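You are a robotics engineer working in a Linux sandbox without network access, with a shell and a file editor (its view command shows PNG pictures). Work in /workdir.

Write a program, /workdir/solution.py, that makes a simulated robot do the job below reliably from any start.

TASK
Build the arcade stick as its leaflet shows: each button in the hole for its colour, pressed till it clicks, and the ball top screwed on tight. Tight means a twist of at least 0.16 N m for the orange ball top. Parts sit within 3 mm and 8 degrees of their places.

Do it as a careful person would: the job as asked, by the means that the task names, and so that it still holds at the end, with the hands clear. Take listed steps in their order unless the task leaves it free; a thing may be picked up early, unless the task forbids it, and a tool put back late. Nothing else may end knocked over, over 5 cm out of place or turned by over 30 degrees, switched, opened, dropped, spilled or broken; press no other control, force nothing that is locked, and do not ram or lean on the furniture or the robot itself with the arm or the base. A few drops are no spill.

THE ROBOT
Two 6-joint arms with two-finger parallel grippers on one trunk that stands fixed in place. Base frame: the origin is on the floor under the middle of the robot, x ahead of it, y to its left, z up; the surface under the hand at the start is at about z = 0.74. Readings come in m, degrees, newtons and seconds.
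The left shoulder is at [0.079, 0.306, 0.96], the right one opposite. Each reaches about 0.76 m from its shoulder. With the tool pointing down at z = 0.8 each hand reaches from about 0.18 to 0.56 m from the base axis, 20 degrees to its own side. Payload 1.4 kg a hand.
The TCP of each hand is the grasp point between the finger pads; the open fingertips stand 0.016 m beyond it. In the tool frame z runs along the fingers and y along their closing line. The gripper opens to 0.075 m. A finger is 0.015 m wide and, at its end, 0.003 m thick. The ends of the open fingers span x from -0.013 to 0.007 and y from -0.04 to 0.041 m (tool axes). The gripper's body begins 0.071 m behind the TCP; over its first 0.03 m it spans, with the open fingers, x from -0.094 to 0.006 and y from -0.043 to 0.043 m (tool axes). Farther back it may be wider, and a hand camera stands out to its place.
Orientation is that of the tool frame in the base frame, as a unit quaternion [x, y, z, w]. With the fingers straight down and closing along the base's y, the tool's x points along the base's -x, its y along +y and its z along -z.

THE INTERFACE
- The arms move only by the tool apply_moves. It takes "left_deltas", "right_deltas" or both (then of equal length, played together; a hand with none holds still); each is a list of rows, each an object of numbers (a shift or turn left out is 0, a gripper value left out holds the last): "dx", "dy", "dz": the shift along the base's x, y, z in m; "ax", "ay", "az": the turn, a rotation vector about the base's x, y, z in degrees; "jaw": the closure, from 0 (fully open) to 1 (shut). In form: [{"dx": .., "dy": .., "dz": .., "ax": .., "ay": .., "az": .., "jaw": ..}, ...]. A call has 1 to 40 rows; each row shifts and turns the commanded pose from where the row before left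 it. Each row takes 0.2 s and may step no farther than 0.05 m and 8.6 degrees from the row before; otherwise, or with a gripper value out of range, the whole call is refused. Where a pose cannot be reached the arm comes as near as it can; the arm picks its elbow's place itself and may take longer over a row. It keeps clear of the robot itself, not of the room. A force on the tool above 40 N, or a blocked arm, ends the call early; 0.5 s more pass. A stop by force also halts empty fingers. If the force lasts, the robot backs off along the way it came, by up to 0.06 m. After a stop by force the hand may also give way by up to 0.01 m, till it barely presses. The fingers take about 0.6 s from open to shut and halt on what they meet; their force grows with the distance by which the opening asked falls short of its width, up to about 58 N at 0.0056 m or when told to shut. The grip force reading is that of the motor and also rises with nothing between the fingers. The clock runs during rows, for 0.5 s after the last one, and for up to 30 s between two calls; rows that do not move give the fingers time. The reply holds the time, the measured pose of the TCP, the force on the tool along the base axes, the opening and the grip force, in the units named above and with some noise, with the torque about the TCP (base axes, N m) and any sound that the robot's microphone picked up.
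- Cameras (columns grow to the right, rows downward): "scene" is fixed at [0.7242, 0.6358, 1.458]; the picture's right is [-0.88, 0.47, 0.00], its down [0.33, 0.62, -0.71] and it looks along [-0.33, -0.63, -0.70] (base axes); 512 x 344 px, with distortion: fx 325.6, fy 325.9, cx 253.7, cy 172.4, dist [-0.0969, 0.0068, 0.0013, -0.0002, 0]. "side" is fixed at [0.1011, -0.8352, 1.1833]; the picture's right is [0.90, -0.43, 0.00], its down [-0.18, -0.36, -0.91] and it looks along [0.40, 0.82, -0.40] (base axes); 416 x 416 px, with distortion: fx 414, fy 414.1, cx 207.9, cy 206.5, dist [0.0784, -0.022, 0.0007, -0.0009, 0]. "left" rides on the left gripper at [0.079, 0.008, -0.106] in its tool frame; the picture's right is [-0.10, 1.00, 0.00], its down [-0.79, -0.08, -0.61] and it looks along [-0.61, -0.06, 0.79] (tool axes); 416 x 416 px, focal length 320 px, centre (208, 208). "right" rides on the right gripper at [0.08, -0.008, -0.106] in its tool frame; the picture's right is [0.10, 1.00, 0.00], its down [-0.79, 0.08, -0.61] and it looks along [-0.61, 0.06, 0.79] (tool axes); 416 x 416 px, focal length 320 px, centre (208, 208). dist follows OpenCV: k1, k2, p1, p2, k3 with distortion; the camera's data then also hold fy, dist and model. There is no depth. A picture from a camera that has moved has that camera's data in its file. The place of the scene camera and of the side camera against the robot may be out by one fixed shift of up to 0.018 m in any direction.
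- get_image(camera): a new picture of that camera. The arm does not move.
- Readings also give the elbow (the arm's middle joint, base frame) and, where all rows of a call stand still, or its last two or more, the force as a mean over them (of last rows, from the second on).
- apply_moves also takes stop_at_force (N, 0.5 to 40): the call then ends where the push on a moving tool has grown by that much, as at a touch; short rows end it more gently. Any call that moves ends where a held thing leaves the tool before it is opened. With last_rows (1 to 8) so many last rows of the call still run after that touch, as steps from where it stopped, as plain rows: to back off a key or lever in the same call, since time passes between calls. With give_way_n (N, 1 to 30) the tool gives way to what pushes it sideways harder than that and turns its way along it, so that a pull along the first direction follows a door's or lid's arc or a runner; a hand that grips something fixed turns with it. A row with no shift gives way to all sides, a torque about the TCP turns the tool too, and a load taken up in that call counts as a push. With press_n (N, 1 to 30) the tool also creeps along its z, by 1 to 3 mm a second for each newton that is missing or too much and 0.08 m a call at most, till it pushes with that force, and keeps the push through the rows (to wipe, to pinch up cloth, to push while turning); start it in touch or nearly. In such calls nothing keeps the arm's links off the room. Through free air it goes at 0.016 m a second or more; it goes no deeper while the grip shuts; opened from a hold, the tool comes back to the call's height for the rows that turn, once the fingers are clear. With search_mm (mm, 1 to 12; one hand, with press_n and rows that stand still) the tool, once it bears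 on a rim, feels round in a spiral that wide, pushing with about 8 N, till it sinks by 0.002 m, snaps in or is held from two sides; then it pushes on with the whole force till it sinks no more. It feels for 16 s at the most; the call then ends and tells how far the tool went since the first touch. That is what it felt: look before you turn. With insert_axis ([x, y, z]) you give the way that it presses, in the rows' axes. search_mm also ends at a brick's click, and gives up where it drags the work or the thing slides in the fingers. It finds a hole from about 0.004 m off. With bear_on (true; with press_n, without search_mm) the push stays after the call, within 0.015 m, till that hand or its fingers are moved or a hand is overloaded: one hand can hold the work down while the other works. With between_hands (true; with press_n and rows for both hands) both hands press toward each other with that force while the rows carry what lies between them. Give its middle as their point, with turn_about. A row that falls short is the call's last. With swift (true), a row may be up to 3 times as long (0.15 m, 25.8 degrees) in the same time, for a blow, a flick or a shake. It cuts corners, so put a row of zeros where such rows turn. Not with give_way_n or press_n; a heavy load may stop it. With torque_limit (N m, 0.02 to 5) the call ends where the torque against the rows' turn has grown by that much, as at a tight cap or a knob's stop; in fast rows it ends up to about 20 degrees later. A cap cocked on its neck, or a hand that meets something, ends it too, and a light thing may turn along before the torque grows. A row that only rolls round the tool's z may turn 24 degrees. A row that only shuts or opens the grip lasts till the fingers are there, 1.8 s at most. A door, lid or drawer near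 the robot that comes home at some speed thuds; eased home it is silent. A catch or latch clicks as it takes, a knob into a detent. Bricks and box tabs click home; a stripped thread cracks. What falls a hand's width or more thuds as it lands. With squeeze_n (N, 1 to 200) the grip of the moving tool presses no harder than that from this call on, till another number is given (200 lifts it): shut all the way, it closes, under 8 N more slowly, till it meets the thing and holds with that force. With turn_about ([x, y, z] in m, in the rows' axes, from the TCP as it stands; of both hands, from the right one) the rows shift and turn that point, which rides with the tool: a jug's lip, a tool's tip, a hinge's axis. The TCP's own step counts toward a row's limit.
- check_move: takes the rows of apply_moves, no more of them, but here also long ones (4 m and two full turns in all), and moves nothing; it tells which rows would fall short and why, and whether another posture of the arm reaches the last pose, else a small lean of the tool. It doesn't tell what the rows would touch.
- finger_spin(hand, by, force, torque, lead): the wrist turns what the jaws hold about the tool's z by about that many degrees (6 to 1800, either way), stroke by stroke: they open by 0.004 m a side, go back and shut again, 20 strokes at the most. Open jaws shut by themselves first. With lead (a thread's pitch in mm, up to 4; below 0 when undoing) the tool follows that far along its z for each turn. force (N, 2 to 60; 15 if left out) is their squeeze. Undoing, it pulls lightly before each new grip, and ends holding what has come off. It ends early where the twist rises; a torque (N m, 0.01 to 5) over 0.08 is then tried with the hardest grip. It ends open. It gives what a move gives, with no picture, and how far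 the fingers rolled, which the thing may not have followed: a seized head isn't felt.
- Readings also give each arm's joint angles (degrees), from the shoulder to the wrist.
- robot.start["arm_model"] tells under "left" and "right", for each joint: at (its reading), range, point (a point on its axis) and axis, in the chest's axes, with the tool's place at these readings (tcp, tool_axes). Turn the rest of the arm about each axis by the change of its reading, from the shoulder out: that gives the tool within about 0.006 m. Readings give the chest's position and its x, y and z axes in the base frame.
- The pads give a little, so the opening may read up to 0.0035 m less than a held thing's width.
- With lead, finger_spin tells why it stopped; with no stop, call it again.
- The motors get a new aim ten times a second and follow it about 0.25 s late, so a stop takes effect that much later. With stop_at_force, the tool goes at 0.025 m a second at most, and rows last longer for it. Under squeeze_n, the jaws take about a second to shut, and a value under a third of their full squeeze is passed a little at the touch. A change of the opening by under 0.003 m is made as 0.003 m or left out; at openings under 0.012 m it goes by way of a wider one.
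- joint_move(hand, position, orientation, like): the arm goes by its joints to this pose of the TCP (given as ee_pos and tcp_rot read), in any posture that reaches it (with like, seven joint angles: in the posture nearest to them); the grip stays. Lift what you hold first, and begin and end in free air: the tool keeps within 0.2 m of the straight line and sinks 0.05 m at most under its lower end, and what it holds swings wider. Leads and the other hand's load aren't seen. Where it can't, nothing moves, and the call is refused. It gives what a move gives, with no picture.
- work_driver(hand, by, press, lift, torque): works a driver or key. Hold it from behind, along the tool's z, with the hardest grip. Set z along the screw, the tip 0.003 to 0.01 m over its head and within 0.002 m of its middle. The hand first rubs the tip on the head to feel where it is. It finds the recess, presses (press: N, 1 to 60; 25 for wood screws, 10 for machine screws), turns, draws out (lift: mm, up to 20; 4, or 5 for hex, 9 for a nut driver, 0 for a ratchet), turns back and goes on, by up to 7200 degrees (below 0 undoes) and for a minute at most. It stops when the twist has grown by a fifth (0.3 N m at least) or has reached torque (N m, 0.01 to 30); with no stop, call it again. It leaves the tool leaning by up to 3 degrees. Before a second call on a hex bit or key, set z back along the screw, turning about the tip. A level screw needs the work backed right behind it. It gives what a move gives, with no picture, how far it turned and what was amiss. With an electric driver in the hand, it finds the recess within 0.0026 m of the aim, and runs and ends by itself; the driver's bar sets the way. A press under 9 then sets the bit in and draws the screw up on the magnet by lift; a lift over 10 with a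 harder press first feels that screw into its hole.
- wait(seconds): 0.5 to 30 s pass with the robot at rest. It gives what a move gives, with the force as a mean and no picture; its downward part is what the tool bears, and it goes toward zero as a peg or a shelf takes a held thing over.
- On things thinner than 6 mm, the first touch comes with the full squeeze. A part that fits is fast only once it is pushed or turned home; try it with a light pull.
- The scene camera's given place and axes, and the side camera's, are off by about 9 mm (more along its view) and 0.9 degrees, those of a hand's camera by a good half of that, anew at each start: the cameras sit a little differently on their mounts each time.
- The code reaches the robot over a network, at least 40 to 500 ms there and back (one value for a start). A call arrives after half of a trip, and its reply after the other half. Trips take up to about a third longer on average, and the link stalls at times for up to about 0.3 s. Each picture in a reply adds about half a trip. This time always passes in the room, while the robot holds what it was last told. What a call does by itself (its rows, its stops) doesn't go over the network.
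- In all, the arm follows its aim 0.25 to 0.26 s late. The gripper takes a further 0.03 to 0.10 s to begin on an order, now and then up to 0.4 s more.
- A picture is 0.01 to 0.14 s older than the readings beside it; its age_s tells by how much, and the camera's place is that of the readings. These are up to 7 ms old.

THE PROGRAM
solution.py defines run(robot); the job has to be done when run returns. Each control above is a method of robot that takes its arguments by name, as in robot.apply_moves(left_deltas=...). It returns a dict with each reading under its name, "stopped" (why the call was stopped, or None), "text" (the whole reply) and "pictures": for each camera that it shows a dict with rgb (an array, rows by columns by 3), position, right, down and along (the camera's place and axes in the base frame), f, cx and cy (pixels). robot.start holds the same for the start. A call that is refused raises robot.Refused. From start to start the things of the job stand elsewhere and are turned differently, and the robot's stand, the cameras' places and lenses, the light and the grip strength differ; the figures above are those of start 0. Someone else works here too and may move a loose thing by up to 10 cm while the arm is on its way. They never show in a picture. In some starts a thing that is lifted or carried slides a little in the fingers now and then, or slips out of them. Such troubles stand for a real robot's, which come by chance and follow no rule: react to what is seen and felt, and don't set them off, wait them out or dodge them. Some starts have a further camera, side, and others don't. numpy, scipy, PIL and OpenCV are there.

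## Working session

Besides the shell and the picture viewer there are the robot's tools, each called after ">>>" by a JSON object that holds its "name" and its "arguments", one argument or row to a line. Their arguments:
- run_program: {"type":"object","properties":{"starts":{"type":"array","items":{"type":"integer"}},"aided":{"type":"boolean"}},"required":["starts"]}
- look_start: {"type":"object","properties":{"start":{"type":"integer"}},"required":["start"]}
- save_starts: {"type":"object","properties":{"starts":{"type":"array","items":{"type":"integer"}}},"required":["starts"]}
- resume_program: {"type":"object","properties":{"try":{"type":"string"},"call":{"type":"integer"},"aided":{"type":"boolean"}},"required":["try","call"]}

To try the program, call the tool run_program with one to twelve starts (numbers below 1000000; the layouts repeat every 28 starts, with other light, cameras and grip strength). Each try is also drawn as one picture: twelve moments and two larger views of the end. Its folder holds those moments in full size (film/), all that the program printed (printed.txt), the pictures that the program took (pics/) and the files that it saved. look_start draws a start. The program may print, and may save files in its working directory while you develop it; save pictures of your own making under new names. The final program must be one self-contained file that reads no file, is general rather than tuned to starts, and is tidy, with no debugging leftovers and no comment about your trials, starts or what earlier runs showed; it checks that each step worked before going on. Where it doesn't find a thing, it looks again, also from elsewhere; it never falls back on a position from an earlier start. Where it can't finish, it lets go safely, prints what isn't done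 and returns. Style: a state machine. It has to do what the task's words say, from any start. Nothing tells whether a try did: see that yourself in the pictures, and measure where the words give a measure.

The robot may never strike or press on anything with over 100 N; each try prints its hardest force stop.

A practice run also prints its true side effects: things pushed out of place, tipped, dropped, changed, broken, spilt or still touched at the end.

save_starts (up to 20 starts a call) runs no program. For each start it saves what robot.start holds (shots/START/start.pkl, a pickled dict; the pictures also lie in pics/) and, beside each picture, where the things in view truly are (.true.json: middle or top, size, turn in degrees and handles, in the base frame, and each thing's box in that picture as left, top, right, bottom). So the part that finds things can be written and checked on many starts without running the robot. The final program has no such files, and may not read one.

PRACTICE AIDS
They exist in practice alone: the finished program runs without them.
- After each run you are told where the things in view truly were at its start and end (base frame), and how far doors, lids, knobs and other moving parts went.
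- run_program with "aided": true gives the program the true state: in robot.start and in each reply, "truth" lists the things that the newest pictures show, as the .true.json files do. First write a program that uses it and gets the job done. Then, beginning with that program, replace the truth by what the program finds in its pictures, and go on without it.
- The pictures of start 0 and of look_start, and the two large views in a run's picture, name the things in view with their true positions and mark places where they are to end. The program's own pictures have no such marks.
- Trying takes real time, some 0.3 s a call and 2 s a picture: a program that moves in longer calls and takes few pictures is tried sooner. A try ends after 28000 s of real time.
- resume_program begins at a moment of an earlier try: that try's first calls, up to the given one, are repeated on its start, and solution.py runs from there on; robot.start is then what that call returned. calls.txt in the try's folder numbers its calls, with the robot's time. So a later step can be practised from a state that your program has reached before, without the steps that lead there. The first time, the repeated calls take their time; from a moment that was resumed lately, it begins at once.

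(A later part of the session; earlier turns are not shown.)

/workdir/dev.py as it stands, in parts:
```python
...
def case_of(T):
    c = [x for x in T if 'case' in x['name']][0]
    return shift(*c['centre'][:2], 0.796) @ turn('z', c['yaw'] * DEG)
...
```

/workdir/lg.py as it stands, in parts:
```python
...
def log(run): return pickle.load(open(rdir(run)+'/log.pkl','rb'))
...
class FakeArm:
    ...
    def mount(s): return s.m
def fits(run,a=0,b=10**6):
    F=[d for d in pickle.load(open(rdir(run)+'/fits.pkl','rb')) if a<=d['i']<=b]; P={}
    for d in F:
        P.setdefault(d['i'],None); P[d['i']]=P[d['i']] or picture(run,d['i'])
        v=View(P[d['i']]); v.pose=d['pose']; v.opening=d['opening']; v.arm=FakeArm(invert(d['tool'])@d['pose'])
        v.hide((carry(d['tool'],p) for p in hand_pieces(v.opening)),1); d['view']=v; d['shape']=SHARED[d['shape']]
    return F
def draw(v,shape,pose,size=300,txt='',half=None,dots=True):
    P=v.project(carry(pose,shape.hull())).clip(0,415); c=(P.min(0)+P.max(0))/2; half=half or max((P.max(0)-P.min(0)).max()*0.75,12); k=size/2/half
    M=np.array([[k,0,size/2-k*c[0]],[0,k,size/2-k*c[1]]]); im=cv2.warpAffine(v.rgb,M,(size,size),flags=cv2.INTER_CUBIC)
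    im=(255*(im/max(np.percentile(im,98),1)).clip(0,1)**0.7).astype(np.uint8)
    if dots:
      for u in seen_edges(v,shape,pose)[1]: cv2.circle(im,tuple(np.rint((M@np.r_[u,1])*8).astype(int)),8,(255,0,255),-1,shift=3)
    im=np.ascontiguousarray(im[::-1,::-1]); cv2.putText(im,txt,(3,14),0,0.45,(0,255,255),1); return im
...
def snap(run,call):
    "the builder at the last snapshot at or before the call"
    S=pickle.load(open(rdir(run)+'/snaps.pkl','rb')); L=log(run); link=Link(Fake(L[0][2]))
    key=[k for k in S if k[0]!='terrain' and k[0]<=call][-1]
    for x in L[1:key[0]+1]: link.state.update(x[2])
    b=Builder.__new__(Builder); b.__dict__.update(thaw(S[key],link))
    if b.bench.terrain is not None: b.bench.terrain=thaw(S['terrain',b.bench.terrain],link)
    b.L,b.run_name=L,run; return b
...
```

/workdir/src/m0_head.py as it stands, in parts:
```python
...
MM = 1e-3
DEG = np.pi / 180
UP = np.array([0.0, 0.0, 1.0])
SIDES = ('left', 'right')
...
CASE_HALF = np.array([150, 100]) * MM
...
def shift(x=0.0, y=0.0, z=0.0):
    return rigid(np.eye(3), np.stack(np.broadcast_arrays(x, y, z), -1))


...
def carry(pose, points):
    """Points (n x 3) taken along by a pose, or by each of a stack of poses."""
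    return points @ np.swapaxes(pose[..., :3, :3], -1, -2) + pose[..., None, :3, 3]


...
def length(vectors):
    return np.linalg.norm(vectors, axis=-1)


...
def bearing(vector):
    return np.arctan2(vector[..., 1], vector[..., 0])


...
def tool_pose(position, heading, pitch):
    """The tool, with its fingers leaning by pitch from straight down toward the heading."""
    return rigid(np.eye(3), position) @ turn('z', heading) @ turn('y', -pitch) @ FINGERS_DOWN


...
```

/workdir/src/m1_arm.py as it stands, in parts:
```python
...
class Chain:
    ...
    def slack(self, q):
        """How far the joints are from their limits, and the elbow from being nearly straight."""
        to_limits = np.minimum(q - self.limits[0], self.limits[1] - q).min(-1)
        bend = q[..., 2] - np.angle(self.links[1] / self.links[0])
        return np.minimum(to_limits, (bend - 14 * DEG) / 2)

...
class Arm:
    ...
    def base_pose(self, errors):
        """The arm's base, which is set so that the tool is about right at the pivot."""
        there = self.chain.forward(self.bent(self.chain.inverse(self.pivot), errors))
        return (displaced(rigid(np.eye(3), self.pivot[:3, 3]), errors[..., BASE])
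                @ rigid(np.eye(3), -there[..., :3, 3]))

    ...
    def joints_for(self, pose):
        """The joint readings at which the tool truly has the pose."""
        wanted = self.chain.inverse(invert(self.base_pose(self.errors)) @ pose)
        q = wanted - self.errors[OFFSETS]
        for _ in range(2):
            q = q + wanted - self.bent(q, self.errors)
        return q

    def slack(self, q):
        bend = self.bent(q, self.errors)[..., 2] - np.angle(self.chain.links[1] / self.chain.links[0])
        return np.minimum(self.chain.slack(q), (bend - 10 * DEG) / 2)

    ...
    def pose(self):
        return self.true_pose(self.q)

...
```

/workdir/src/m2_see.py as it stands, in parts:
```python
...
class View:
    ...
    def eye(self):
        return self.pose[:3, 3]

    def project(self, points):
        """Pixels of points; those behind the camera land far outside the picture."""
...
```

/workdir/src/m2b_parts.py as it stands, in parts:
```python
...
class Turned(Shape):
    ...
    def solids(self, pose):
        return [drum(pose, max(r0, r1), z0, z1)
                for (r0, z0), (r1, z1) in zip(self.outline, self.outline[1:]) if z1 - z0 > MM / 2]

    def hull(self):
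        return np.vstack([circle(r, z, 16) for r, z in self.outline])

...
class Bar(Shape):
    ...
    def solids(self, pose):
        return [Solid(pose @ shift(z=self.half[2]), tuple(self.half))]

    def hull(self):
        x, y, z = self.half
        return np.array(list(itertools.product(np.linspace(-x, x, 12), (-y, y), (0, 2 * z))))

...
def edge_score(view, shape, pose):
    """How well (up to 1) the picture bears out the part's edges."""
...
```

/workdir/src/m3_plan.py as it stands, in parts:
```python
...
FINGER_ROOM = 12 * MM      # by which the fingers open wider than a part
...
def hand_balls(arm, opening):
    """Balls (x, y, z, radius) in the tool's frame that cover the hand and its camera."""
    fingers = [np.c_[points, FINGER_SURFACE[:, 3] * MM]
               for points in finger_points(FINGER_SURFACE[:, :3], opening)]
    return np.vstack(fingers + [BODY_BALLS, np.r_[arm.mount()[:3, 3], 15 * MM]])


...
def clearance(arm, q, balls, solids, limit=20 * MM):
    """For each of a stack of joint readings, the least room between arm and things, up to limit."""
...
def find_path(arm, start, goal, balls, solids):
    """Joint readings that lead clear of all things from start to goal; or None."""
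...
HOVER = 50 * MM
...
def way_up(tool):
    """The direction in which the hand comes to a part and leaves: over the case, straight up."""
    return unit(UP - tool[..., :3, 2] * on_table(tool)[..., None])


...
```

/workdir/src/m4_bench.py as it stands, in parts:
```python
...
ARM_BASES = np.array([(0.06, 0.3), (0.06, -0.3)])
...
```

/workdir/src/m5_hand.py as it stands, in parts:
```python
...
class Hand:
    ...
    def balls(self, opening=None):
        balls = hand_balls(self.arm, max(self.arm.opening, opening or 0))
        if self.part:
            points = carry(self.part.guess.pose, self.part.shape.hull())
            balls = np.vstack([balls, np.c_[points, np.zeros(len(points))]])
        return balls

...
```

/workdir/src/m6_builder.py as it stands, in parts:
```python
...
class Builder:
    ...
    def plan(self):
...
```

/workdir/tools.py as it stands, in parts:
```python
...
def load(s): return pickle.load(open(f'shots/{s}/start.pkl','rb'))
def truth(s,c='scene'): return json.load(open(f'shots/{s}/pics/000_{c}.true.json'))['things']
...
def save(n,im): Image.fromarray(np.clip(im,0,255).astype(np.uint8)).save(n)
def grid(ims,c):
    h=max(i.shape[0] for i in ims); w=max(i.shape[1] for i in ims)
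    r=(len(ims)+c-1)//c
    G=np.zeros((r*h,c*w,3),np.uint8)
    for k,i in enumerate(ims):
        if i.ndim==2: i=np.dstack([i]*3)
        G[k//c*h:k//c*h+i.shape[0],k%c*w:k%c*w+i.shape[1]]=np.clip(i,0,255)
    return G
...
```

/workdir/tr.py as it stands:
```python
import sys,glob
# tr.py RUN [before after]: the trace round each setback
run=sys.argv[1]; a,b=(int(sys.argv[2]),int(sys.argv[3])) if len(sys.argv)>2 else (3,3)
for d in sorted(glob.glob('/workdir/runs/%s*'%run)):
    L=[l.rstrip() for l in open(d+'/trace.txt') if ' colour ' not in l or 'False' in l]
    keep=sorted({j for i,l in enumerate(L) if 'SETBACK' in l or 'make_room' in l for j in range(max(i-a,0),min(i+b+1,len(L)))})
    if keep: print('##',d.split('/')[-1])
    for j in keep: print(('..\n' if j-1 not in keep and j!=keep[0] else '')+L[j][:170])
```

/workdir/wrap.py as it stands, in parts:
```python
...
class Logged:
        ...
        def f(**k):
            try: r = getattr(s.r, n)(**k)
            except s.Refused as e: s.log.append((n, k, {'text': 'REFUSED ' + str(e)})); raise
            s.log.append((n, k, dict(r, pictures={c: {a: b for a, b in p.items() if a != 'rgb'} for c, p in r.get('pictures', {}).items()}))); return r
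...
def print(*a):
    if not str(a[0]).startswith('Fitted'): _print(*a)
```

```bash
cd /workdir && cat dev.py | head -60; cat > t30.py <<'E'
from lg import *
rows=[]
for d in sorted(glob.glob('runs/03[01]_start*')):
    run=d.split('/')[-1]
    try: F=pickle.load(open(d+'/fits.pkl','rb'))
    except Exception as e: print(run,e); continue
    low=[f for f in F if f['state']=='pick' and (f['score']<0.42 or f['surprise']>3.5)]
    n=sum(f['state']=='pick' for f in F)
    print(run,n,' '.join('%d:%d:%.2f/%.1f'%(f['i'],f['shape']-14,f['score'],f['surprise']) for f in low[:14]))
E
python3 t30.py
```

```text
"helpers for offline work: core = the modules of src in one namespace"
import glob, pickle, sys, time, types, numpy as np, cv2
from tools import up, save, grid, load, truth
np.set_printoptions(precision=3, suppress=True, linewidth=170)
def core(files=None):
    m = types.ModuleType('core'); sys.modules['core'] = m
    for f in files or sorted(glob.glob('/workdir/src/m*.py')): exec(compile(open(f).read(), f, 'exec'), m.__dict__)
    return m
C = core(); globals().update({k: v for k, v in C.__dict__.items() if not k.startswith('__')})
def case_of(T):
    c = [x for x in T if 'case' in x['name']][0]
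    return shift(*c['centre'][:2], 0.796) @ turn('z', c['yaw'] * DEG)
class Fake:
    def __init__(s, st): s.start = st
030_start1 50 294:0:0.36/0.8 335:0:0.39/1.0
030_start2 44 
030_start3 55 242:0:0.68/4.3
030_start4 54 249:0:0.57/4.0 297:0:0.59/3.8
030_start5 59 260:0:0.38/2.1 418:3:0.73/4.1
030_start6 50 122:1:0.05/3.0
031_start13 55 181:0:0.59/4.8
031_start14 49 128:1:0.39/0.7
031_start15 45 
031_start16 57 175:0:0.40/1.2 222:0:0.40/3.9 364:2:0.63/4.8 378:2:0.34/0.6 380:2:0.38/1.0 536:5:0.62/5.6
031_start17 49 127:1:0.40/1.6 246:0:0.35/1.4 248:0:0.29/1.5 268:0:0.40/1.9 270:0:0.31/1.9 340:0:0.37/1.8
031_start19 48 125:1:0.21/1.3 169:0:0.49/4.2 171:0:0.41/2.5 262:0:0.38/0.5 264:0:0.33/0.9 266:0:0.24/0.9 282:0:0.38/0.2 284:0:0.34/0.6 286:0:0.24/1.1 302:0:0.39/0.5 304:0:0.34/0.9 306:0:0.24/2.4 322:0:0.37/0.3 324:0:0.35/1.8
031_start21 21 128:1:0.54/3.7 170:0:0.11/0.7 185:0:0.20/0.5 200:0:0.25/0.2 215:0:0.20/0.5 230:0:0.33/0.2 232:0:0.03/1.6 247:0:0.26/0.7 262:0:0.24/0.2 277:0:0.14/0.2 292:0:0.21/0.2 307:0:0.26/0.3
031_start24 42 160:1:0.38/1.0 227:0:0.41/0.6 229:0:0.37/0.9 231:0:0.36/0.7 350:0:0.39/1.9
031_start25 55 219:0:0.58/4.9 421:4:0.64/4.6 423:4:0.10/1.5 449:4:0.24/2.8 475:4:0.55/5.4 561:4:0.64/4.8
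031_start27 69 147:0:0.40/1.3 149:0:0.32/1.8 171:0:0.40/0.7 193:0:0.35/0.7 195:0:0.27/1.0 214:0:0.34/1.0 216:0:0.35/0.6 218:0:0.28/0.6 238:0:0.39/0.2 240:0:0.36/0.9 242:0:0.35/1.6 365:0:0.29/2.0 388:0:0.27/1.3 412:0:0.28/1.0
031_start7 46 330:0:0.30/0.8 410:2:0.27/0.6 432:2:0.34/0.2 434:2:0.34/0.5 436:2:0.32/0.4
031_start9 13 
```

```bash
cd /workdir && cat > t31.py <<'E'
from lg import *
sel=[('030_start6',122),('031_start19',125),('031_start17',248),('031_start19',266),('031_start19',306),('031_start27',195),('031_start27',388),('031_start7',330),('031_start7',410),('031_start7',436),('031_start25',423),('031_start25',449),('031_start21',170),('031_start21',230)]
ims=[]
for run,i in sel:
    d=[f for f in fits(run,i,i)][0]; v=d['view']; sh=d['shape']
    P=carry(d['seen'],sh.hull())
    inside = cv2.fillConvexPoly(0 * v.hidden, cv2.convexHull(np.int32(v.project(P))), 1); around = cv2.dilate(inside, np.ones((25, 25))) - inside
    a,b=(v.rgb[m>v.hidden] for m in (inside,around))
    logs=np.log(np.median(a,0)+8)
    sc=[]
    for sig in (0.8,1.2,1.6,2.2):
        smooth = cv2.GaussianBlur(v.rgb, (0, 0), sig)
        across, down = (cv2.Sobel(smooth, cv2.CV_32F, *order) / 8 for order in ((1, 0), (0, 1)))
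        power = (across ** 2 + down ** 2).sum(2)
        floor = 4 * np.median(power) + (0.025*0.8/sig * smooth.mean(2)) ** 2
        field = np.dstack([(across ** 2 - down ** 2).sum(2), 2 * (across * down).sum(2)])
        v.field = field / (power + floor)[..., None]
        sc.append(edge_score(v,sh,d['seen']))
    print(run,i,np.round(sc,2),(logs[::2]-logs[1]).round(2),np.median(a,0),np.median(b,0))
    ims.append(draw(v,sh,d['seen'],200,'%s %d %.2f'%(run[-2:],i,d['score']),dots=False))
save('v/a.png',grid(ims,7))
E
python3 t31.py
```

```text
030_start6 122 [0.05 0.05 0.05 0.05] [ 0.22 -0.36] [33. 25. 15.] [31. 23. 14.]
031_start19 125 [0.21 0.21 0.21 0.21] [ 0.24 -0.34] [54. 41. 27.] [96. 73. 48.]
031_start17 248 [0.29 0.31 0.31 0.28] [-0.6  -0.69] [ 3. 12.  2.] [17. 11.  5.]
031_start19 266 [0.24 0.28 0.31 0.32] [-0.44 -0.53] [3. 9. 2.] [7. 4. 2.]
031_start19 306 [0.24 0.28 0.32 0.34] [-0.44 -0.53] [3. 9. 2.] [7. 4. 2.]
031_start27 195 [0.27 0.31 0.34 0.36] [-0.59 -0.59] [ 2. 10.  2.] [22. 15.  7.]
031_start27 388 [0.27 0.31 0.33 0.32] [ 0.35 -0.98] [26. 16.  1.] [27. 18.  8.]
031_start7 330 [0.3  0.32 0.33 0.32] [ 0.41 -1.13] [34. 20.  1.] [31. 23. 14.]
031_start7 410 [0.27 0.31 0.35 0.37] [ 0.09 -0.2 ] [4. 3. 1.] [18. 11.  5.]
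031_start7 436 [0.32 0.35 0.37 0.38] [ 0.18 -0.11] [4. 2. 1.] [17. 11.  4.]
031_start25 423 [0.1  0.1  0.1  0.11] [ 0.26 -0.42] [109.  82.  51.] [31. 22. 12.]
031_start25 449 [0.24 0.24 0.25 0.25] [ 0.72 -0.87] [56. 23.  5.] [92. 62. 39.]
031_start21 170 [0.11 0.08 0.06 0.05] [ 0.14 -0.83] [53. 45. 15.] [24. 16.  8.]
031_start21 230 [0.33 0.3  0.27 0.22] [ 0.11 -0.87] [48. 42. 13.] [20. 13.  7.]
```

View /workdir/v/a.png

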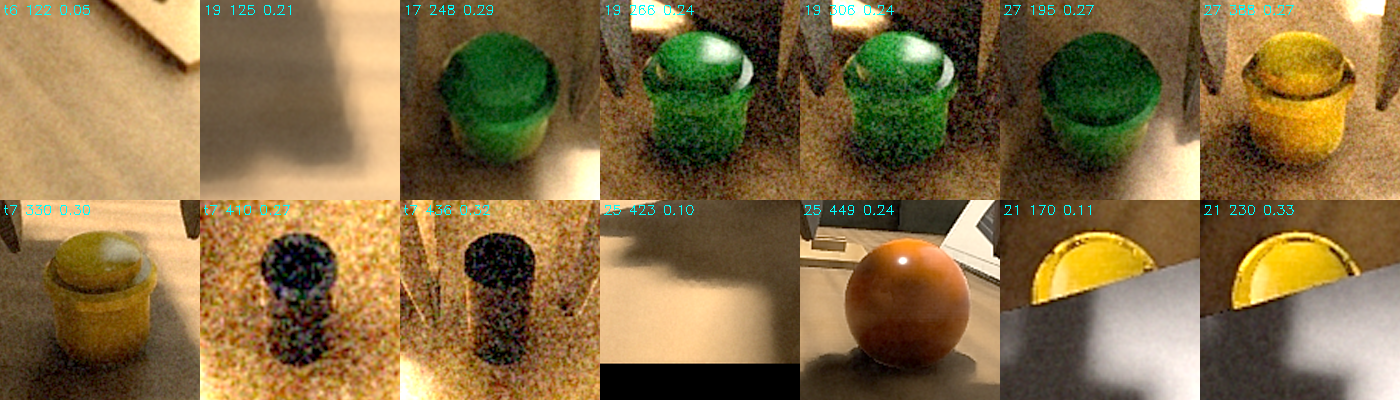

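```bash
cd /workdir && cat > t32.py <<'E'
from dev import *
import matplotlib
E
python3 t32.py 2>&1 | tail -1; cat tools.py | head -30; cat t26.py; python3 - <<'E'
from dev import *
for s in (9,7,25,13,24,27,17,21):
    T=truth(s); case=case_of(T)
    print(s,'case',case[:2,3].round(3),round(bearing(case[:3,0])/DEG))
    for t in T:
        p=np.array(t['centre']); r=length(p[:2]-ARM_BASES).min()
        if any(k in t['name'] for k in ('button','cover','washer','ball','rest')) and (r>0.57 or p[0]<0.22): print('   ',t['name'],p,'r %.3f'%r,'gap to case %.0f'%(1e3*(abs((p[:2]-case[:2,3])@case[:2,:2])-CASE_HALF).max()),t['yaw'],t['tilt'])
E
```

```text
ModuleNotFoundError: No module named 'matplotlib'
import pickle, json, numpy as np, cv2
from PIL import Image
def load(s): return pickle.load(open(f'shots/{s}/start.pkl','rb'))
def truth(s,c='scene'): return json.load(open(f'shots/{s}/pics/000_{c}.true.json'))['things']
def up(im,k,interp=cv2.INTER_CUBIC): return cv2.resize(im,None,fx=k,fy=k,interpolation=interp)
def save(n,im): Image.fromarray(np.clip(im,0,255).astype(np.uint8)).save(n)
def grid(ims,c):
    h=max(i.shape[0] for i in ims); w=max(i.shape[1] for i in ims)
    r=(len(ims)+c-1)//c
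    G=np.zeros((r*h,c*w,3),np.uint8)
    for k,i in enumerate(ims):
        if i.ndim==2: i=np.dstack([i]*3)
        G[k//c*h:k//c*h+i.shape[0],k%c*w:k%c*w+i.shape[1]]=np.clip(i,0,255)
    return G
def ray(p,u,v):
    K=np.array([[p['f'],0,p['cx']],[0,p.get('fy',p['f']),p['cy']],[0,0,1]])
    x,y=cv2.undistortPoints(np.array([[[u,v]]],float),K,np.array(p.get('dist',np.zeros(5)),float))[0,0]
    return np.array(p['right'])*x+np.array(p['down'])*y+np.array(p['along'])
def back(p,u,v,z):
    r=ray(p,u,v); c=np.array(p['position']); return c+r*(z-c[2])/r[2]
def tri(obs):
    A=np.zeros((3,3));b=np.zeros(3)
    for p,u,v in obs:
        r=ray(p,u,v); r/=np.linalg.norm(r); M=np.eye(3)-np.outer(r,r); A+=M; b+=M@p['position']
    return np.linalg.solve(A,b)
def proj(p,X):
    X=np.atleast_2d(X)-np.array(p['position']); R=np.array([p['right'],p['down'],p['along']])
    c=X@R.T; x=c[:,0]/c[:,2]; y=c[:,1]/c[:,2]
    if 'dist' in p:
        k1,k2,p1,p2,k3=p['dist']; r=x*x+y*y; g=1+k1*r+k2*r*r+k3*r**3
from t11 import *
def dragged(case,d,c=0.14):
    for k in range(8):
        r=carry(case,np.r_[STICK,0][None])[0]-case[:3,3]; w=np.cross(r,d/8)[2]/(c*c+r@r)
        case=displaced(case,np.r_[d/8-np.cross(w*UP,r),0,0,w])
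    return case
for s,k in [(7,12),(9,12),(25,12),(13,3),(24,1),(27,13)]:
    B=bench_of(s); link=Link(Fake(load(s))); arms=[Arm(link,h) for h in SIDES]; st=STEPS[k]; case=B.case
    part=max((p for p in B.loose if p.name==st.name),key=lambda p:p.place[0])
    for x in STEPS[:min(k,10)]:
        B.loose.remove(min((p for p in B.loose if p.name==x.name),key=lambda p:p.place[0])); B.fitted.append(x)
    print(s,st.name)
    for dist in (0.02,0.03,0.045,0.06):
        o=''
        for a in range(0,360,30):
            B.case=dragged(case,dist*np.array([np.cos(a*DEG),np.sin(a*DEG),0]))
            gap=min(B.case_solid().distance(carry(p.guess.pose,p.shape.hull())).min() for p in B.loose)
            S=B.solids(part)
            c=min(holding_costs(arm,part.shape,part.guess.pose if k<13 else st.seat(B.case,st.release),S,k==13)[0].min() for arm in arms)
            o+='%4s%s'%('%.0f'%c if c<99 else '-','x' if gap<0.004 else ' ')
        print('  ',dist,o)
9 case [ 0.515 -0.08 ] -90
    white dust washer [0.638 0.173 0.755] r 0.592 gap to case 103 -104.0 0
    green arcade button [ 0.772 -0.265  0.756] r 0.713 gap to case 157 -127.0 0
    blue arcade button [ 0.687 -0.208  0.756] r 0.634 gap to case 72 122.0 0
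    orange ball top [ 0.667 -0.013  0.756] r 0.671 gap to case 52 -91.0 0
7 case [ 0.465 -0.03 ] -90
    blue arcade button [ 0.632 -0.165  0.756] r 0.588 gap to case 67 131.0 0
    small purple arcade button [ 0.637 -0.092  0.756] r 0.613 gap to case 72 -64.0 0
    orange ball top [ 0.61  -0.009  0.756] r 0.622 gap to case 45 -3.0 0
25 case [ 0.501 -0.023] -92
    white dust washer [0.677 0.223 0.755] r 0.622 gap to case 102 -98.0 0
    red arcade button [ 0.681 -0.218  0.756] r 0.626 gap to case 87 4.0 0
    blue arcade button [ 0.687 -0.123  0.756] r 0.652 gap to case 89 12.0 0
    orange ball top [ 0.666 -0.015  0.756] r 0.670 gap to case 65 51.0 0
13 case [ 0.472 -0.093] 4
    black shaft cover [0.729 0.115 0.755] r 0.694 gap to case 121 -16.0 0
    white dust washer [0.633 0.125 0.755] r 0.599 gap to case 106 -90.0 0
    blue arcade button [ 0.628 -0.362  0.756] r 0.571 gap to case 179 119.0 0
    green arcade button [ 0.679 -0.193  0.756] r 0.628 gap to case 50 -56.0 0
    yellow arcade button [0.673 0.003 0.756] r 0.681 gap to case 57 164.0 0
    orange ball top [0.733 0.195 0.756] r 0.681 gap to case 169 14.0 0
24 case [ 0.512 -0.124] -93
    white dust washer [0.633 0.125 0.755] r 0.599 gap to case 105 -90.0 0
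    red arcade button [ 0.674 -0.174  0.756] r 0.627 gap to case 64 -40.0 0
    green arcade button [0.664 0.234 0.756] r 0.608 gap to case 215 -90.0 0
    yellow arcade button [0.713 0.095 0.756] r 0.684 gap to case 89 -149.0 0
    small purple arcade button [ 0.662 -0.02   0.756] r 0.664 gap to case 44 99.0 0
27 case [ 0.529 -0.187] 86
    white dust washer [0.61  0.089 0.755] r 0.589 gap to case 131 -87.0 0
    green arcade button [ 0.671 -0.418  0.756] r 0.622 gap to case 71 -58.0 0
17 case [ 0.44  -0.019] -90
    red arcade button [ 0.652 -0.11   0.756] r 0.622 gap to case 112 -116.0 0
    small purple arcade button [0.597 0.065 0.756] r 0.586 gap to case 57 -141.0 0
    orange ball top [ 0.66  -0.003  0.756] r 0.669 gap to case 120 125.0 0
21 case [0.365 0.374] -41
    white dust washer [0.213 0.618 0.755] r 0.353 gap to case 125 -21.0 0
    wooden palm rest [0.168 0.795 0.748] r 0.507 gap to case 275 38.0 0
    yellow arcade button [0.158 0.465 0.756] r 0.192 gap to case 66 -17.0 0
    green arcade button [-0.02   0.569  0.756] r 0.281 gap to case 268 -46.0 0
    yellow arcade button [0.181 0.309 0.756] r 0.121 gap to case 70 46.0 0
```

```bash
cd /workdir && cat t11.py; cat > t32.py <<'E'
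from lg import *
b=snap('031_start9',10**6)
arm=b.hands[1].arm; ch=arm.chain
print('links',abs(ch.links),np.angle(ch.links)/DEG,'hand',ch.hand,'shoulder',ch.shoulder,ch.base,'limits',ch.limits/DEG)
print('errors',arm.errors[:3]*1e3,arm.errors[3:12]/DEG, arm.base_pose(arm.errors)[:3,3]*1e3, arm.mount()[:3,3]*1e3)
for p in range(40,81,5):
    r=np.arange(0.55,0.8,0.002)
    T=tool_pose(ch.base+np.c_[r,0*r,0*r+0.7625],0,p*DEG)@shift(z=-9*MM)
    q=arm.joints_for(T); s=arm.slack(q); bend=(q[:,2]-np.angle(ch.links[1]/ch.links[0]))/DEG
    k=np.flatnonzero(s>DEG); k2=np.flatnonzero(bend>1)
    print(p,r[k].max() if len(k) else None,r[k2].max(),q[k[-1]]/DEG if len(k) else '',clearance(arm,q[k[-1]][None],hand_balls(arm,0.046),[]) if len(k) else '')
E
python3 t32.py; cat runs/031_start9/trace.txt | grep -v colour | head -60
```

```text
from dev import *
from t9 import alltruth
from sv import name_of, SH
def bench_of(s):
    T=alltruth(s); B=Bench(); B.case=case_of(T)
    for t in T:
        n=name_of(t)
        if n:
            sh=SH[n]; P=shift(*t['centre'])@turn('z',t['yaw']*DEG)@turn('y',t['tilt']*DEG)@shift(z=-sh.height/2)
            B.loose.append(Part(n,sh,Guess(sh.resting(P,0.754 if sh is WASHER else 0.74),columns(MM,MM,0,0,0,0))))
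            if sh is WASHER: B.rack=B.loose[-1].place
    pts=np.dstack([MAP_POINTS,np.full(MAP_POINTS.shape[:2],TABLE+0.01)]); known=np.min([x.distance(pts) for x in B.things()],0)<0.018
    t=Terrain.__new__(Terrain); t.firm=hull_of(known); t.bare=ndimage.binary_dilation(t.firm,iterations=14); t.field=np.ones((2,2,2)); t.low=np.array([-5,-5,0.]); B.terrain=t
    return B
def desc(tool): return '%.0f'%((np.pi-tilt_of(tool))/DEG)
def sim(B,arms,steps=STEPS):
    o=[]
    for st in steps:
        part=min((p for p in B.loose if p.name==st.name),key=lambda p:length(p.place-st.seat(B.case)[:3,3])); txt=''; direct=not(st.shape is BALL and tilt_of(part.guess.pose)>0.1); c0=None
        for k in range(4):
            tr=plan_transfer(arms,st,part.guess.pose,st.seat(B.case,st.release),lambda:spots_for(B,part,tilt_of(part.guess.pose)>100*DEG),B.solids(part),direct)
            if tr.cost==np.inf: txt+='NONE(%.3f)'%min(length((part.guess.pose[:3,3]-a.chain.base)[:2]) for a in arms); break
            c0=c0 or tr.cost
            txt+=tr.arm.side[0].upper()+desc(tr.take)
            if tr.final: break
            part.guess=Guess(tr.bring@invert(tr.take)@part.guess.pose,part.guess.doubt); direct=direct or tilt_of(part.guess.pose)<0.02
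        if c0 and c0>18: txt+='$%d'%c0
        B.loose.remove(part); B.fitted.append(st)
        if st.shape is BALL:
            p=plan_stroke(arms,carry(st.seat(B.case),BALL.middle[None])[0],0.055,B.solids()[:-0 or None] if 0 else [x for x in B.solids() if length(x.pose[:3,3]-st.seat(B.case)[:3,3]-BALL.middle)>0.02] if 0 else (B.fitted.pop(),B.solids(),B.fitted.append(st))[1])
            txt+='/none' if p is None else '/%s%d@%s'%(p[1].side[0],4*len(p[2])-4,desc(p[2][0]))
        o.append(txt)
    return o
if __name__=='__main__':
  for s in map(int,sys.argv[1:]):
    B=bench_of(s); link=Link(Fake(load(s))); arms=[Arm(link,h) for h in SIDES]; t0=time.time()
    print(s,' '.join(sim(B,arms)),'%.0fs'%(time.time()-t0),flush=True)
links [0.264 0.252 0.074] [ 89.993 103.759  89.997] hand [0.044 0.    0.166] shoulder (0.019996493423764118+0.9601j) [ 0.06 -0.3   0.  ] limits [[-173.  -88.    2.  -88.    2. -118.]
 [ 148.  118.  175.   88.  178.  118.]]
errors [ 0.088 -0.252 -0.116] [-0.042 -0.854 -0.005  0.004  0.03  -0.17  -0.931  0.402  2.227] [ 8.153 -0.238 -3.348] [  80.642   -6.738 -105.515]
40 0.6500000000000001 0.6540000000000001 [ 0.034 78.985 31.281 30.653 89.656 -2.22 ] [0.013]
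45 0.6700000000000002 0.6740000000000002 [ 0.033 81.033 29.804 25.043 89.656 -2.226] [0.013]
50 0.6860000000000002 0.6920000000000002 [ 0.032 81.33  32.273 17.245 89.655 -2.232] [0.013]
55 0.7020000000000002 0.7080000000000002 [ 0.032 82.99  32.298 10.529 89.654 -2.238] [0.007]
60 0.7160000000000002 0.7220000000000002 [ 0.031 84.729 32.482  3.58  89.652 -2.243] [-0.005]
65 0.7280000000000002 0.7340000000000002 [ 0.03  86.694 32.5   -3.426 89.65  -2.248] [-0.017]
70 0.7380000000000002 0.7440000000000002 [  0.029  89.016  32.052 -10.316  89.647  -2.253] [-0.029]
75 0.7460000000000002 0.7500000000000002 [  0.028  91.83   30.817 -16.908  89.644  -2.258] [-0.041]
80 0.7500000000000002 0.7560000000000002 [  0.027  93.867  31.45  -24.585  89.641  -2.262] [-0.052]
0-60 look_around 31s  
60-65 find_case 8s  
65-97 calibrate 34s  
97-97 choose 0s  === white button 
97-97 plan 3s  right cost 8.6 lean 40 direct
97-109 pick 12s 0.48/0.6 0.64/1.0 0.53/2.0 0.57/0.3 
109-117 bring 7s 0.42/0.9 
117-118 inspect 1s 0.54/0.7 0.58/2.1 
118-125 press 6s  
125-125 choose 0s  === purple button 
125-125 plan 2s  right cost 7.2 lean 35 direct
125-136 pick 8s 0.57/0.9 0.57/0.7 0.55/1.8 
136-144 bring 7s 0.45/1.5 
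144-145 inspect 1s 0.51/0.9 0.61/2.7 
145-149 press 3s  
149-149 choose 0s  === red button 
149-149 plan 1s  right cost 7.4 lean 20 direct
149-158 pick 5s 0.71/0.7 0.61/2.1 0.53/2.5 
158-166 bring 6s 0.42/1.4 
166-167 inspect 1s 0.63/1.0 0.72/2.5 
167-171 press 2s  
171-171 choose 0s  === yellow button 
171-171 plan 2s  right cost 4.7 lean 5 direct
171-180 pick 5s 0.83/0.7 0.75/0.4 0.71/1.2 
180-188 bring 6s 0.70/0.9 
188-189 inspect 1s 0.79/1.0 0.80/1.5 
189-193 press 3s  
193-193 choose 0s  === green button 
193-193 plan 0s  right cost 4.7 lean 5 direct
193-193 plan 1s  SETBACK the green button is out of reach
193-198 recover 3s  
198-207 search 9s 0.35/2.2 0.81/1.2 0.30/1.1 0.75/2.9 0.43/0.6 0.31/0.8 
207-207 choose 0s  === green button 
207-207 plan 0s  SETBACK the green button is out of reach
207-212 recover 3s  
212-220 search 8s 0.36/1.2 0.27/1.0 0.37/1.2 0.79/4.0 0.37/0.6 0.47/0.7 
220-220 choose 0s  === green button 
220-220 plan 0s  SETBACK the green button is out of reach
220-225 recover 2s  
225-234 search 9s 0.30/1.7 0.36/3.1 0.28/2.1 0.79/4.2 0.30/1.1 0.80/1.0 
234-234 choose 0s  === green button 
234-234 plan 0s  SETBACK the green button is out of reach
234-239 recover 3s  
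239-248 search 9s 0.33/2.9 0.80/1.4 0.28/1.3 0.79/3.3 0.36/0.6 0.38/0.7 
248-248 choose 0s  === green button 
248-248 plan 0s  SETBACK the green button is out of reach
248-253 recover 3s  
253-261 search 10s 0.30/2.3 0.75/2.6 0.39/0.7 0.80/3.4 0.40/0.5 0.77/1.1 
261-261 choose 0s  === green button 
261-261 plan 0s  SETBACK the green button is out of reach
261-266 recover 3s  
266-274 search 8s 0.33/1.7 0.27/1.5 0.32/0.3 0.79/3.7 0.46/0.4 0.80/0.9 
274-274 choose 0s  === green button 
274-274 plan 0s  SETBACK the green button is out of reach
274-279 recover 3s  
279-288 search 12s 0.25/1.7 0.30/2.5 0.25/0.9 0.79/3.8 0.29/0.8 0.76/0.8 
288-288 choose 0s  === green button 
288-288 plan 0s  SETBACK the green button is out of reach
288-293 recover 3s  
293-302 search 11s 0.32/2.3 0.77/2.4 0.39/0.6 0.74/3.2 0.39/0.4 0.75/1.3 
```

```bash
cd /workdir && cat > t33.py <<'E'
from lg import *
for d in sorted(glob.glob('runs/03[01]_start*')):
    run=d.split('/')[-1]
    b=snap(run,10**6); o=run
    for h in b.hands:
        arm=h.arm; ch=arm.chain
        r=np.arange(0.55,0.8,0.001)
        T=tool_pose(ch.base+np.c_[r,0*r,0*r+0.7625],0,57*DEG)@shift(z=-9*MM)
        s=arm.slack(arm.joints_for(T))
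        o+='  %s j4 %.1f reach %.3f cam %s'%((carry(arm.base_pose(arm.errors),(ch.base+0.96*UP)[None])[0]-ch.base-0.96*UP).round(3)*1e3,arm.errors[9]/DEG,r[s>DEG].max(),(arm.mount()[:3,3]*1e3).round())
    print(o)
E
python3 t33.py
```

```text
030_start1  [ 4.  2. -3.] j4 0.4 reach 0.719 cam [  80.   12. -101.]  [-6.  3. -1.] j4 -1.4 reach 0.709 cam [  71.  -11. -101.]
030_start2  [ 1.  0. -3.] j4 0.1 reach 0.717 cam [  87.    8. -111.]  [17. -7. -6.] j4 4.2 reach 0.732 cam [  81.   -3. -104.]
030_start3  [-5. -1. -4.] j4 -0.1 reach 0.710 cam [  85.    7. -115.]  [ 4. -3. -5.] j4 1.8 reach 0.719 cam [ 74. -11. -97.]
030_start4  [-21.  -4.  -1.] j4 -3.0 reach 0.694 cam [  83.   10. -115.]  [ 8. -7. -4.] j4 2.3 reach 0.724 cam [  79.   -6. -111.]
030_start5  [ 3. -0. -5.] j4 1.4 reach 0.719 cam [  87.    7. -114.]  [14.  3. -8.] j4 4.1 reach 0.729 cam [  78.   -8. -106.]
030_start6  [-6.  3. -2.] j4 -1.5 reach 0.709 cam [  80.   10. -106.]  [ 1.  5. -4.] j4 0.4 reach 0.716 cam [  83.   -5. -105.]
031_start13  [ 6.  1. -3.] j4 1.3 reach 0.721 cam [ 72.   7. -99.]  [10.  1. -6.] j4 3.4 reach 0.726 cam [  80.   -8. -111.]
031_start14  [ 5. -7. -8.] j4 3.5 reach 0.720 cam [ 81.   7. -99.]  [17. -7. -6.] j4 4.5 reach 0.733 cam [  84.   -2. -103.]
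031_start15  [-3. -1. -2.] j4 -0.6 reach 0.712 cam [  80.   10. -100.]  [10. -1. -4.] j4 2.5 reach 0.726 cam [  86.   -7. -106.]
031_start16  [ 5. -3. -4.] j4 1.4 reach 0.721 cam [  83.    6. -107.]  [ 3. -2. -3.] j4 0.4 reach 0.718 cam [  81.   -5. -111.]
031_start17  [-16.  -1.   0.] j4 -2.7 reach 0.700 cam [  83.    4. -107.]  [ 0. -3. -4.] j4 0.1 reach 0.716 cam [  89.   -7. -115.]
031_start19  [10.  4. -5.] j4 1.4 reach 0.726 cam [  86.    8. -117.]  [-3. 11. -2.] j4 -0.1 reach 0.712 cam [  84.  -12. -108.]
031_start21  [-7. -2. -1.] j4 -1.8 reach 0.708 cam [  84.   14. -113.]  [-4. -1. -6.] j4 -1.0 reach 0.711 cam [  78.   -6. -104.]
031_start24  [-10.  -6.  -7.] j4 -0.3 reach 0.705 cam [ 79.   6. -99.]  [-7. -7. -3.] j4 -1.4 reach 0.708 cam [  79.   -3. -113.]
031_start25  [ 2.  6. -2.] j4 -1.4 reach 0.717 cam [  80.    8. -110.]  [14.  5. -3.] j4 4.2 reach 0.730 cam [  72.   -7. -101.]
031_start27  [18. -6. -8.] j4 5.1 reach 0.733 cam [  79.   14. -110.]  [ 9.  0. -2.] j4 1.7 reach 0.724 cam [  79.   -8. -106.]
031_start7  [10. -0. -4.] j4 1.6 reach 0.725 cam [ 73.   7. -91.]  [-13.   3.   1.] j4 -3.1 reach 0.702 cam [  74.   -7. -109.]
031_start9  [ 4. -2. -5.] j4 1.4 reach 0.719 cam [  79.    8. -106.]  [-6.  0. -2.] j4 -0.9 reach 0.709 cam [  81.   -7. -106.]
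```

```bash
cd /workdir && python3 - <<'E'
from lg import *
L=log('031_start25')
for i in range(416,428):
    n,k,r=L[i]
    if n=='apply_moves':
        h='left' if 'left_deltas' in k else 'right'; rows=k[h+'_deltas']
        print(i,h[0],len(rows),'d',np.round([1e3*sum(x[c] for x in rows) for c in ('dx','dy','dz')],1),np.round([sum(x[c] for x in rows) for c in ('ax','ay','az')],1),'p',np.round(np.array(r[h+'_ee_pos'])*1e3,1),r[h+'_joint angles'],r[h+'_wrist_force'],'t',r['clock'])
        if i in (420,422,424): print('    ',[l for l in r['text'].split('\n') if not l.startswith(('left_','right_','chest','clock'))])
    else: print(i,n)
E
python3 lg.py pics 031_start25 419 424
```

```text
416 l 36 d [-374.3  216.2   31.3] [  6.2  49.5 127.7] p [ 175.7  497.3 1001.7] [-59.1, 1.7, 0.0, 98.3, 81.6, 91.0, 1.3] [0.6, 1.0, -0.4] t 941.8
417 r 40 d [ 461.3  242.5 -117.9] [ -2.6 -43.3  91.7] p [ 638.8 -282.3  885.5] [-5.5, 52.8, 0.0, 56.7, 37.1, 56.0, -33.4] [-0.2, -0.1, 0.4] t 950.5
418 r 14 d [ 16.2 237.3 -57.9] [  5.5 -15.8  32.7] p [656.9 -45.  826.6] [14.6, 71.4, 0.0, 41.8, 23.3, 44.8, -43.0] [-1.3, -0.3, -0.1] t 953.8
419 get_image
420 r 13 d [  6.3  13.5 -30.1] [0.1 0.1 0.2] p [662.1 -31.9 796.5] [15.6, 78.4, 0.0, 34.8, 22.8, 45.1, -42.1] [-1.0, -0.5, 0.5] t 957.3
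     ["right joints allow a turn about the tool's z of: [10.0, -70.0]"]
421 get_image
422 r 7 d [  6.5   9.1 -15.7] [-0.  -0.  -0.1] p [685.6 -20.1 831.4] [15.8, 80.1, 0.0, 28.0, 19.3, 44.3, -39.9] [-17.1, -5.9, 15.6] t 959.5
     ["right joints allow a turn about the tool's z of: [0.0, -70.0]"]
423 get_image
424 r 2 d [17.6  1.5 51.9] [ 3.5 -6.2 -0.2] p [675.4 -23.4 809.7] [15.5, 81.4, 0.0, 28.5, 21.0, 43.4, -39.6] [2.3, 0.6, -1.0] t 960.7
     ["right joints allow a turn about the tool's z of: [10.0, -70.0]"]
425 r 1 d [0. 0. 0.] [0. 0. 0.] p [683.2 -22.7 825.2] [15.5, 80.4, 0.0, 28.3, 19.7, 44.0, -39.7] [2.0, 2.2, -0.9] t 961.7
426 r 2 d [-2.4 -2.6  9.8] [-0.1  1.2 -0.1] p [681.1 -24.6 835. ] [15.4, 78.9, 0.0, 28.8, 21.5, 43.9, -39.7] [0.4, 0.2, 0.9] t 962.7
427 r 33 d [-262.4  -32.1  110.1] [-31.3  31.5 -30. ] p [422.6 -54.4 950.4] [33.0, 25.5, 0.0, 80.4, 51.5, 85.2, -7.6] [1.2, -0.3, -0.2] t 970.0
```

View /workdir/v/a.png

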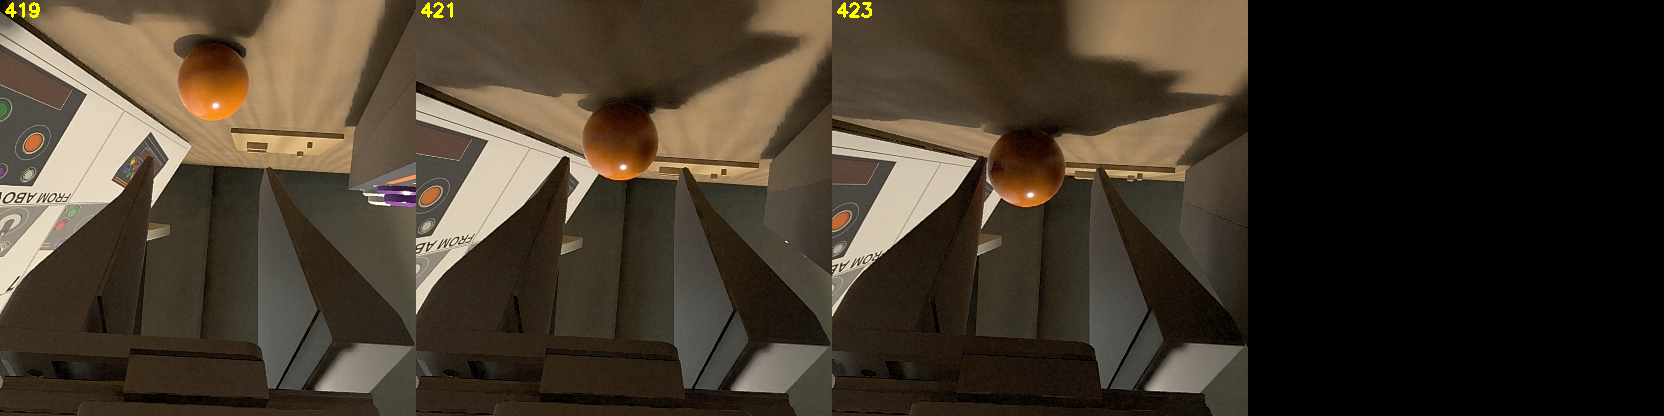

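```bash
cd /workdir; python3 tr.py 031_start24 2 2 | cut -c1-130 | head -24; python3 tr.py 031_start7 2 1 | cut -c1-130 | head -30; tail -12 runs/031_start16/trace.txt | cut -c1-150
```

```text
## 031_start24
122-122 choose 0s  === purple button
122-122 plan 0s  right cost 8.3 lean 40 direct
122-151 make_room 31s
151-151 plan 7s  left cost 20.6 lean 55 direct
151-163 pick 9s 0.72/1.4 0.44/0.7 0.38/1.0
..
538-545 study 6s 0.85/1.8 0.70/2.1
545-545 plan 25s  left cost 16.8 lean 35 direct
545-545 pick 0s  SETBACK the left arm finds no free way
545-555 recover 14s
555-555 choose 0s  === palm rest
555-555 plan 42s  left cost 16.8 lean 35 direct
555-556 pick 5s  SETBACK the left arm finds no free way
556-564 recover 5s
564-564 choose 0s  === palm rest
564-564 plan 26s  left cost 16.8 lean 35 direct
564-565 pick 5s  SETBACK the left arm finds no free way
565-571 recover 3s
571-571 choose 0s  === palm rest
571-571 plan 21s  left cost 16.8 lean 35 direct
571-572 pick 4s  SETBACK the left arm finds no free way
572-583 recover 6s
583-583 choose 0s  === palm rest
## 031_start7
351-356 study 6s 0.26/6.6 0.47/1.9 0.50/0.6 0.46/2.1 0.50/0.6 0.18/2.0
356-356 plan 6s  left cost 6.3 lean 30 direct
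356-384 make_room 64s
384-384 plan 19s  left cost 20.7 lean 40 spot
..
403-403 choose 0s  === shaft cover
403-403 plan 9s  left cost 0.2 lean 0 direct
403-403 pick 0s  SETBACK the left arm finds no free way
403-408 recover 3s
408-408 choose 0s  === shaft cover
408-408 plan 13s  left cost 0.2 lean 0 direct
408-410 pick 2s 0.27/0.6 SETBACK the shaft cover is not where it was seen
410-415 recover 2s
549-553 study 3s 0.72/0.4 0.82/1.6 
553-553 plan 46s  left cost 28.9 lean 35 spot
553-562 pick 8s 0.70/1.2 0.69/1.5 0.67/1.2 
562-569 hand_over 9s 0.60/0.8 
569-569 choose 0s  === palm rest 
569-569 plan 1s  right cost 11.1 lean 15 direct
569-580 pick 8s 0.90/0.5 0.83/2.5 0.80/1.0 
580-589 bring 8s 0.71/2.5 
590    colour brown True [ 0.18 -0.12] 0.17
590    colour brown True [ 0.21 -0.12] 0.15
589-590 inspect 1s 0.56/2.4 0.64/0.9 
590-595 finish 3s  
```

```bash
cd /workdir && cat > t34.py <<'E'
from lg import *
def why(run,call):
    b=snap(run,call); st=b.step; t0=time.time()
    import cProfile,pstats
    pr=cProfile.Profile(); pr.enable(); b.slides[b.progress]=2; b.plan(); pr.disable()
    if time.time()-t0>5: pstats.Stats(pr).sort_stats('cumtime').print_stats(14)
    tr=b.transfer; arm=tr.arm; hand=b.hands[SIDES.index(arm.side)]; S=b.bench.solids()
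    goal=shift(*way_up(tr.take)*HOVER)@tr.take; q=np.array([arm.q,arm.joints_for(goal)]); balls=hand.balls(st.shape.width+FINGER_ROOM)
    print(run,arm.side,'start',arm.pose[:3,3],'goal',goal[:3,3],q/DEG,'clear',clearance(arm,q,balls,S),'opening',arm.opening,'slack',arm.slack(q)/DEG)
    for k,s in enumerate(S):
        c=clearance(arm,q,balls,[s])
        if c.min()<0.018: print('   ',k,type(s).__name__,getattr(s,'pose',np.eye(4))[:3,3],getattr(s,'half',0),c)
    print(find_path(arm,q[0],q[1],balls,S) is not None)
    return b,arm,q,balls,S
if __name__=='__main__':
    why('031_start24',545); why('031_start7',403)
E
python3 t34.py 2>&1 | grep -v '^$' | cut -c1-170 | grep -v 'Ordered\|List red\|ncalls'
```

```text
         2127601 function calls in 21.193 seconds
        1    0.000    0.000   21.193   21.193 /workdir/src/m6_builder.py:166(plan)
        1    0.001    0.001   21.191   21.191 /workdir/src/m3_plan.py:186(plan_transfer)
       77    0.002    0.000   20.378    0.265 /workdir/src/m3_plan.py:194(options)
      231    0.001    0.000   20.376    0.088 /workdir/src/m3_plan.py:195(<genexpr>)
      154    0.029    0.000   20.376    0.132 /workdir/src/m3_plan.py:163(holding_costs)
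      154    0.114    0.001   20.314    0.132 /workdir/src/m3_plan.py:141(posture_costs)
      131    1.947    0.015   19.085    0.146 /workdir/src/m3_plan.py:39(clearance)
    79724    9.759    0.000    9.759    0.000 {method 'reduce' of 'numpy.ufunc' objects}
    10730    2.652    0.000    9.349    0.001 /workdir/src/m0_head.py:152(distance)
    21486    0.012    0.000    5.768    0.000 {method 'max' of 'numpy.ndarray' objects}
      240    0.536    0.002    2.602    0.011 /workdir/src/m4b_find.py:308(distance)
    11576    0.016    0.000    2.317    0.000 /workdir/src/m0_head.py:87(length)
031_start24 left start [0.301 0.294 0.846] goal [0.285 0.208 0.806] [[-16.168   4.05  135.194  41.04   50.455 -80.849]
 [ 15.432  -6.41  158.99   -4.198  76.782 -16.259]] clear [0.02  0.012] opening 0.0748 slack [37.151 16.01 ]
    77 Solid [0.028 0.    0.839] (np.float64(0.1375), np.float64(0.43), np.float64(0.03849999999999998)) [0.02  0.012]
False
031_start7 left start [ 0.269 -0.05   0.817] goal [ 0.286 -0.08   0.822] [[ 60.027  17.502 141.846 -33.274  89.32    1.951]
 [ 59.855  53.926  60.804  63.35   88.826   1.388]] clear [0.016 0.02 ] opening 0.0261 slack [33.154 16.512]
    77 Solid [0.028 0.    0.839] (np.float64(0.1375), np.float64(0.43), np.float64(0.03849999999999998)) [0.016 0.02 ]
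False
```

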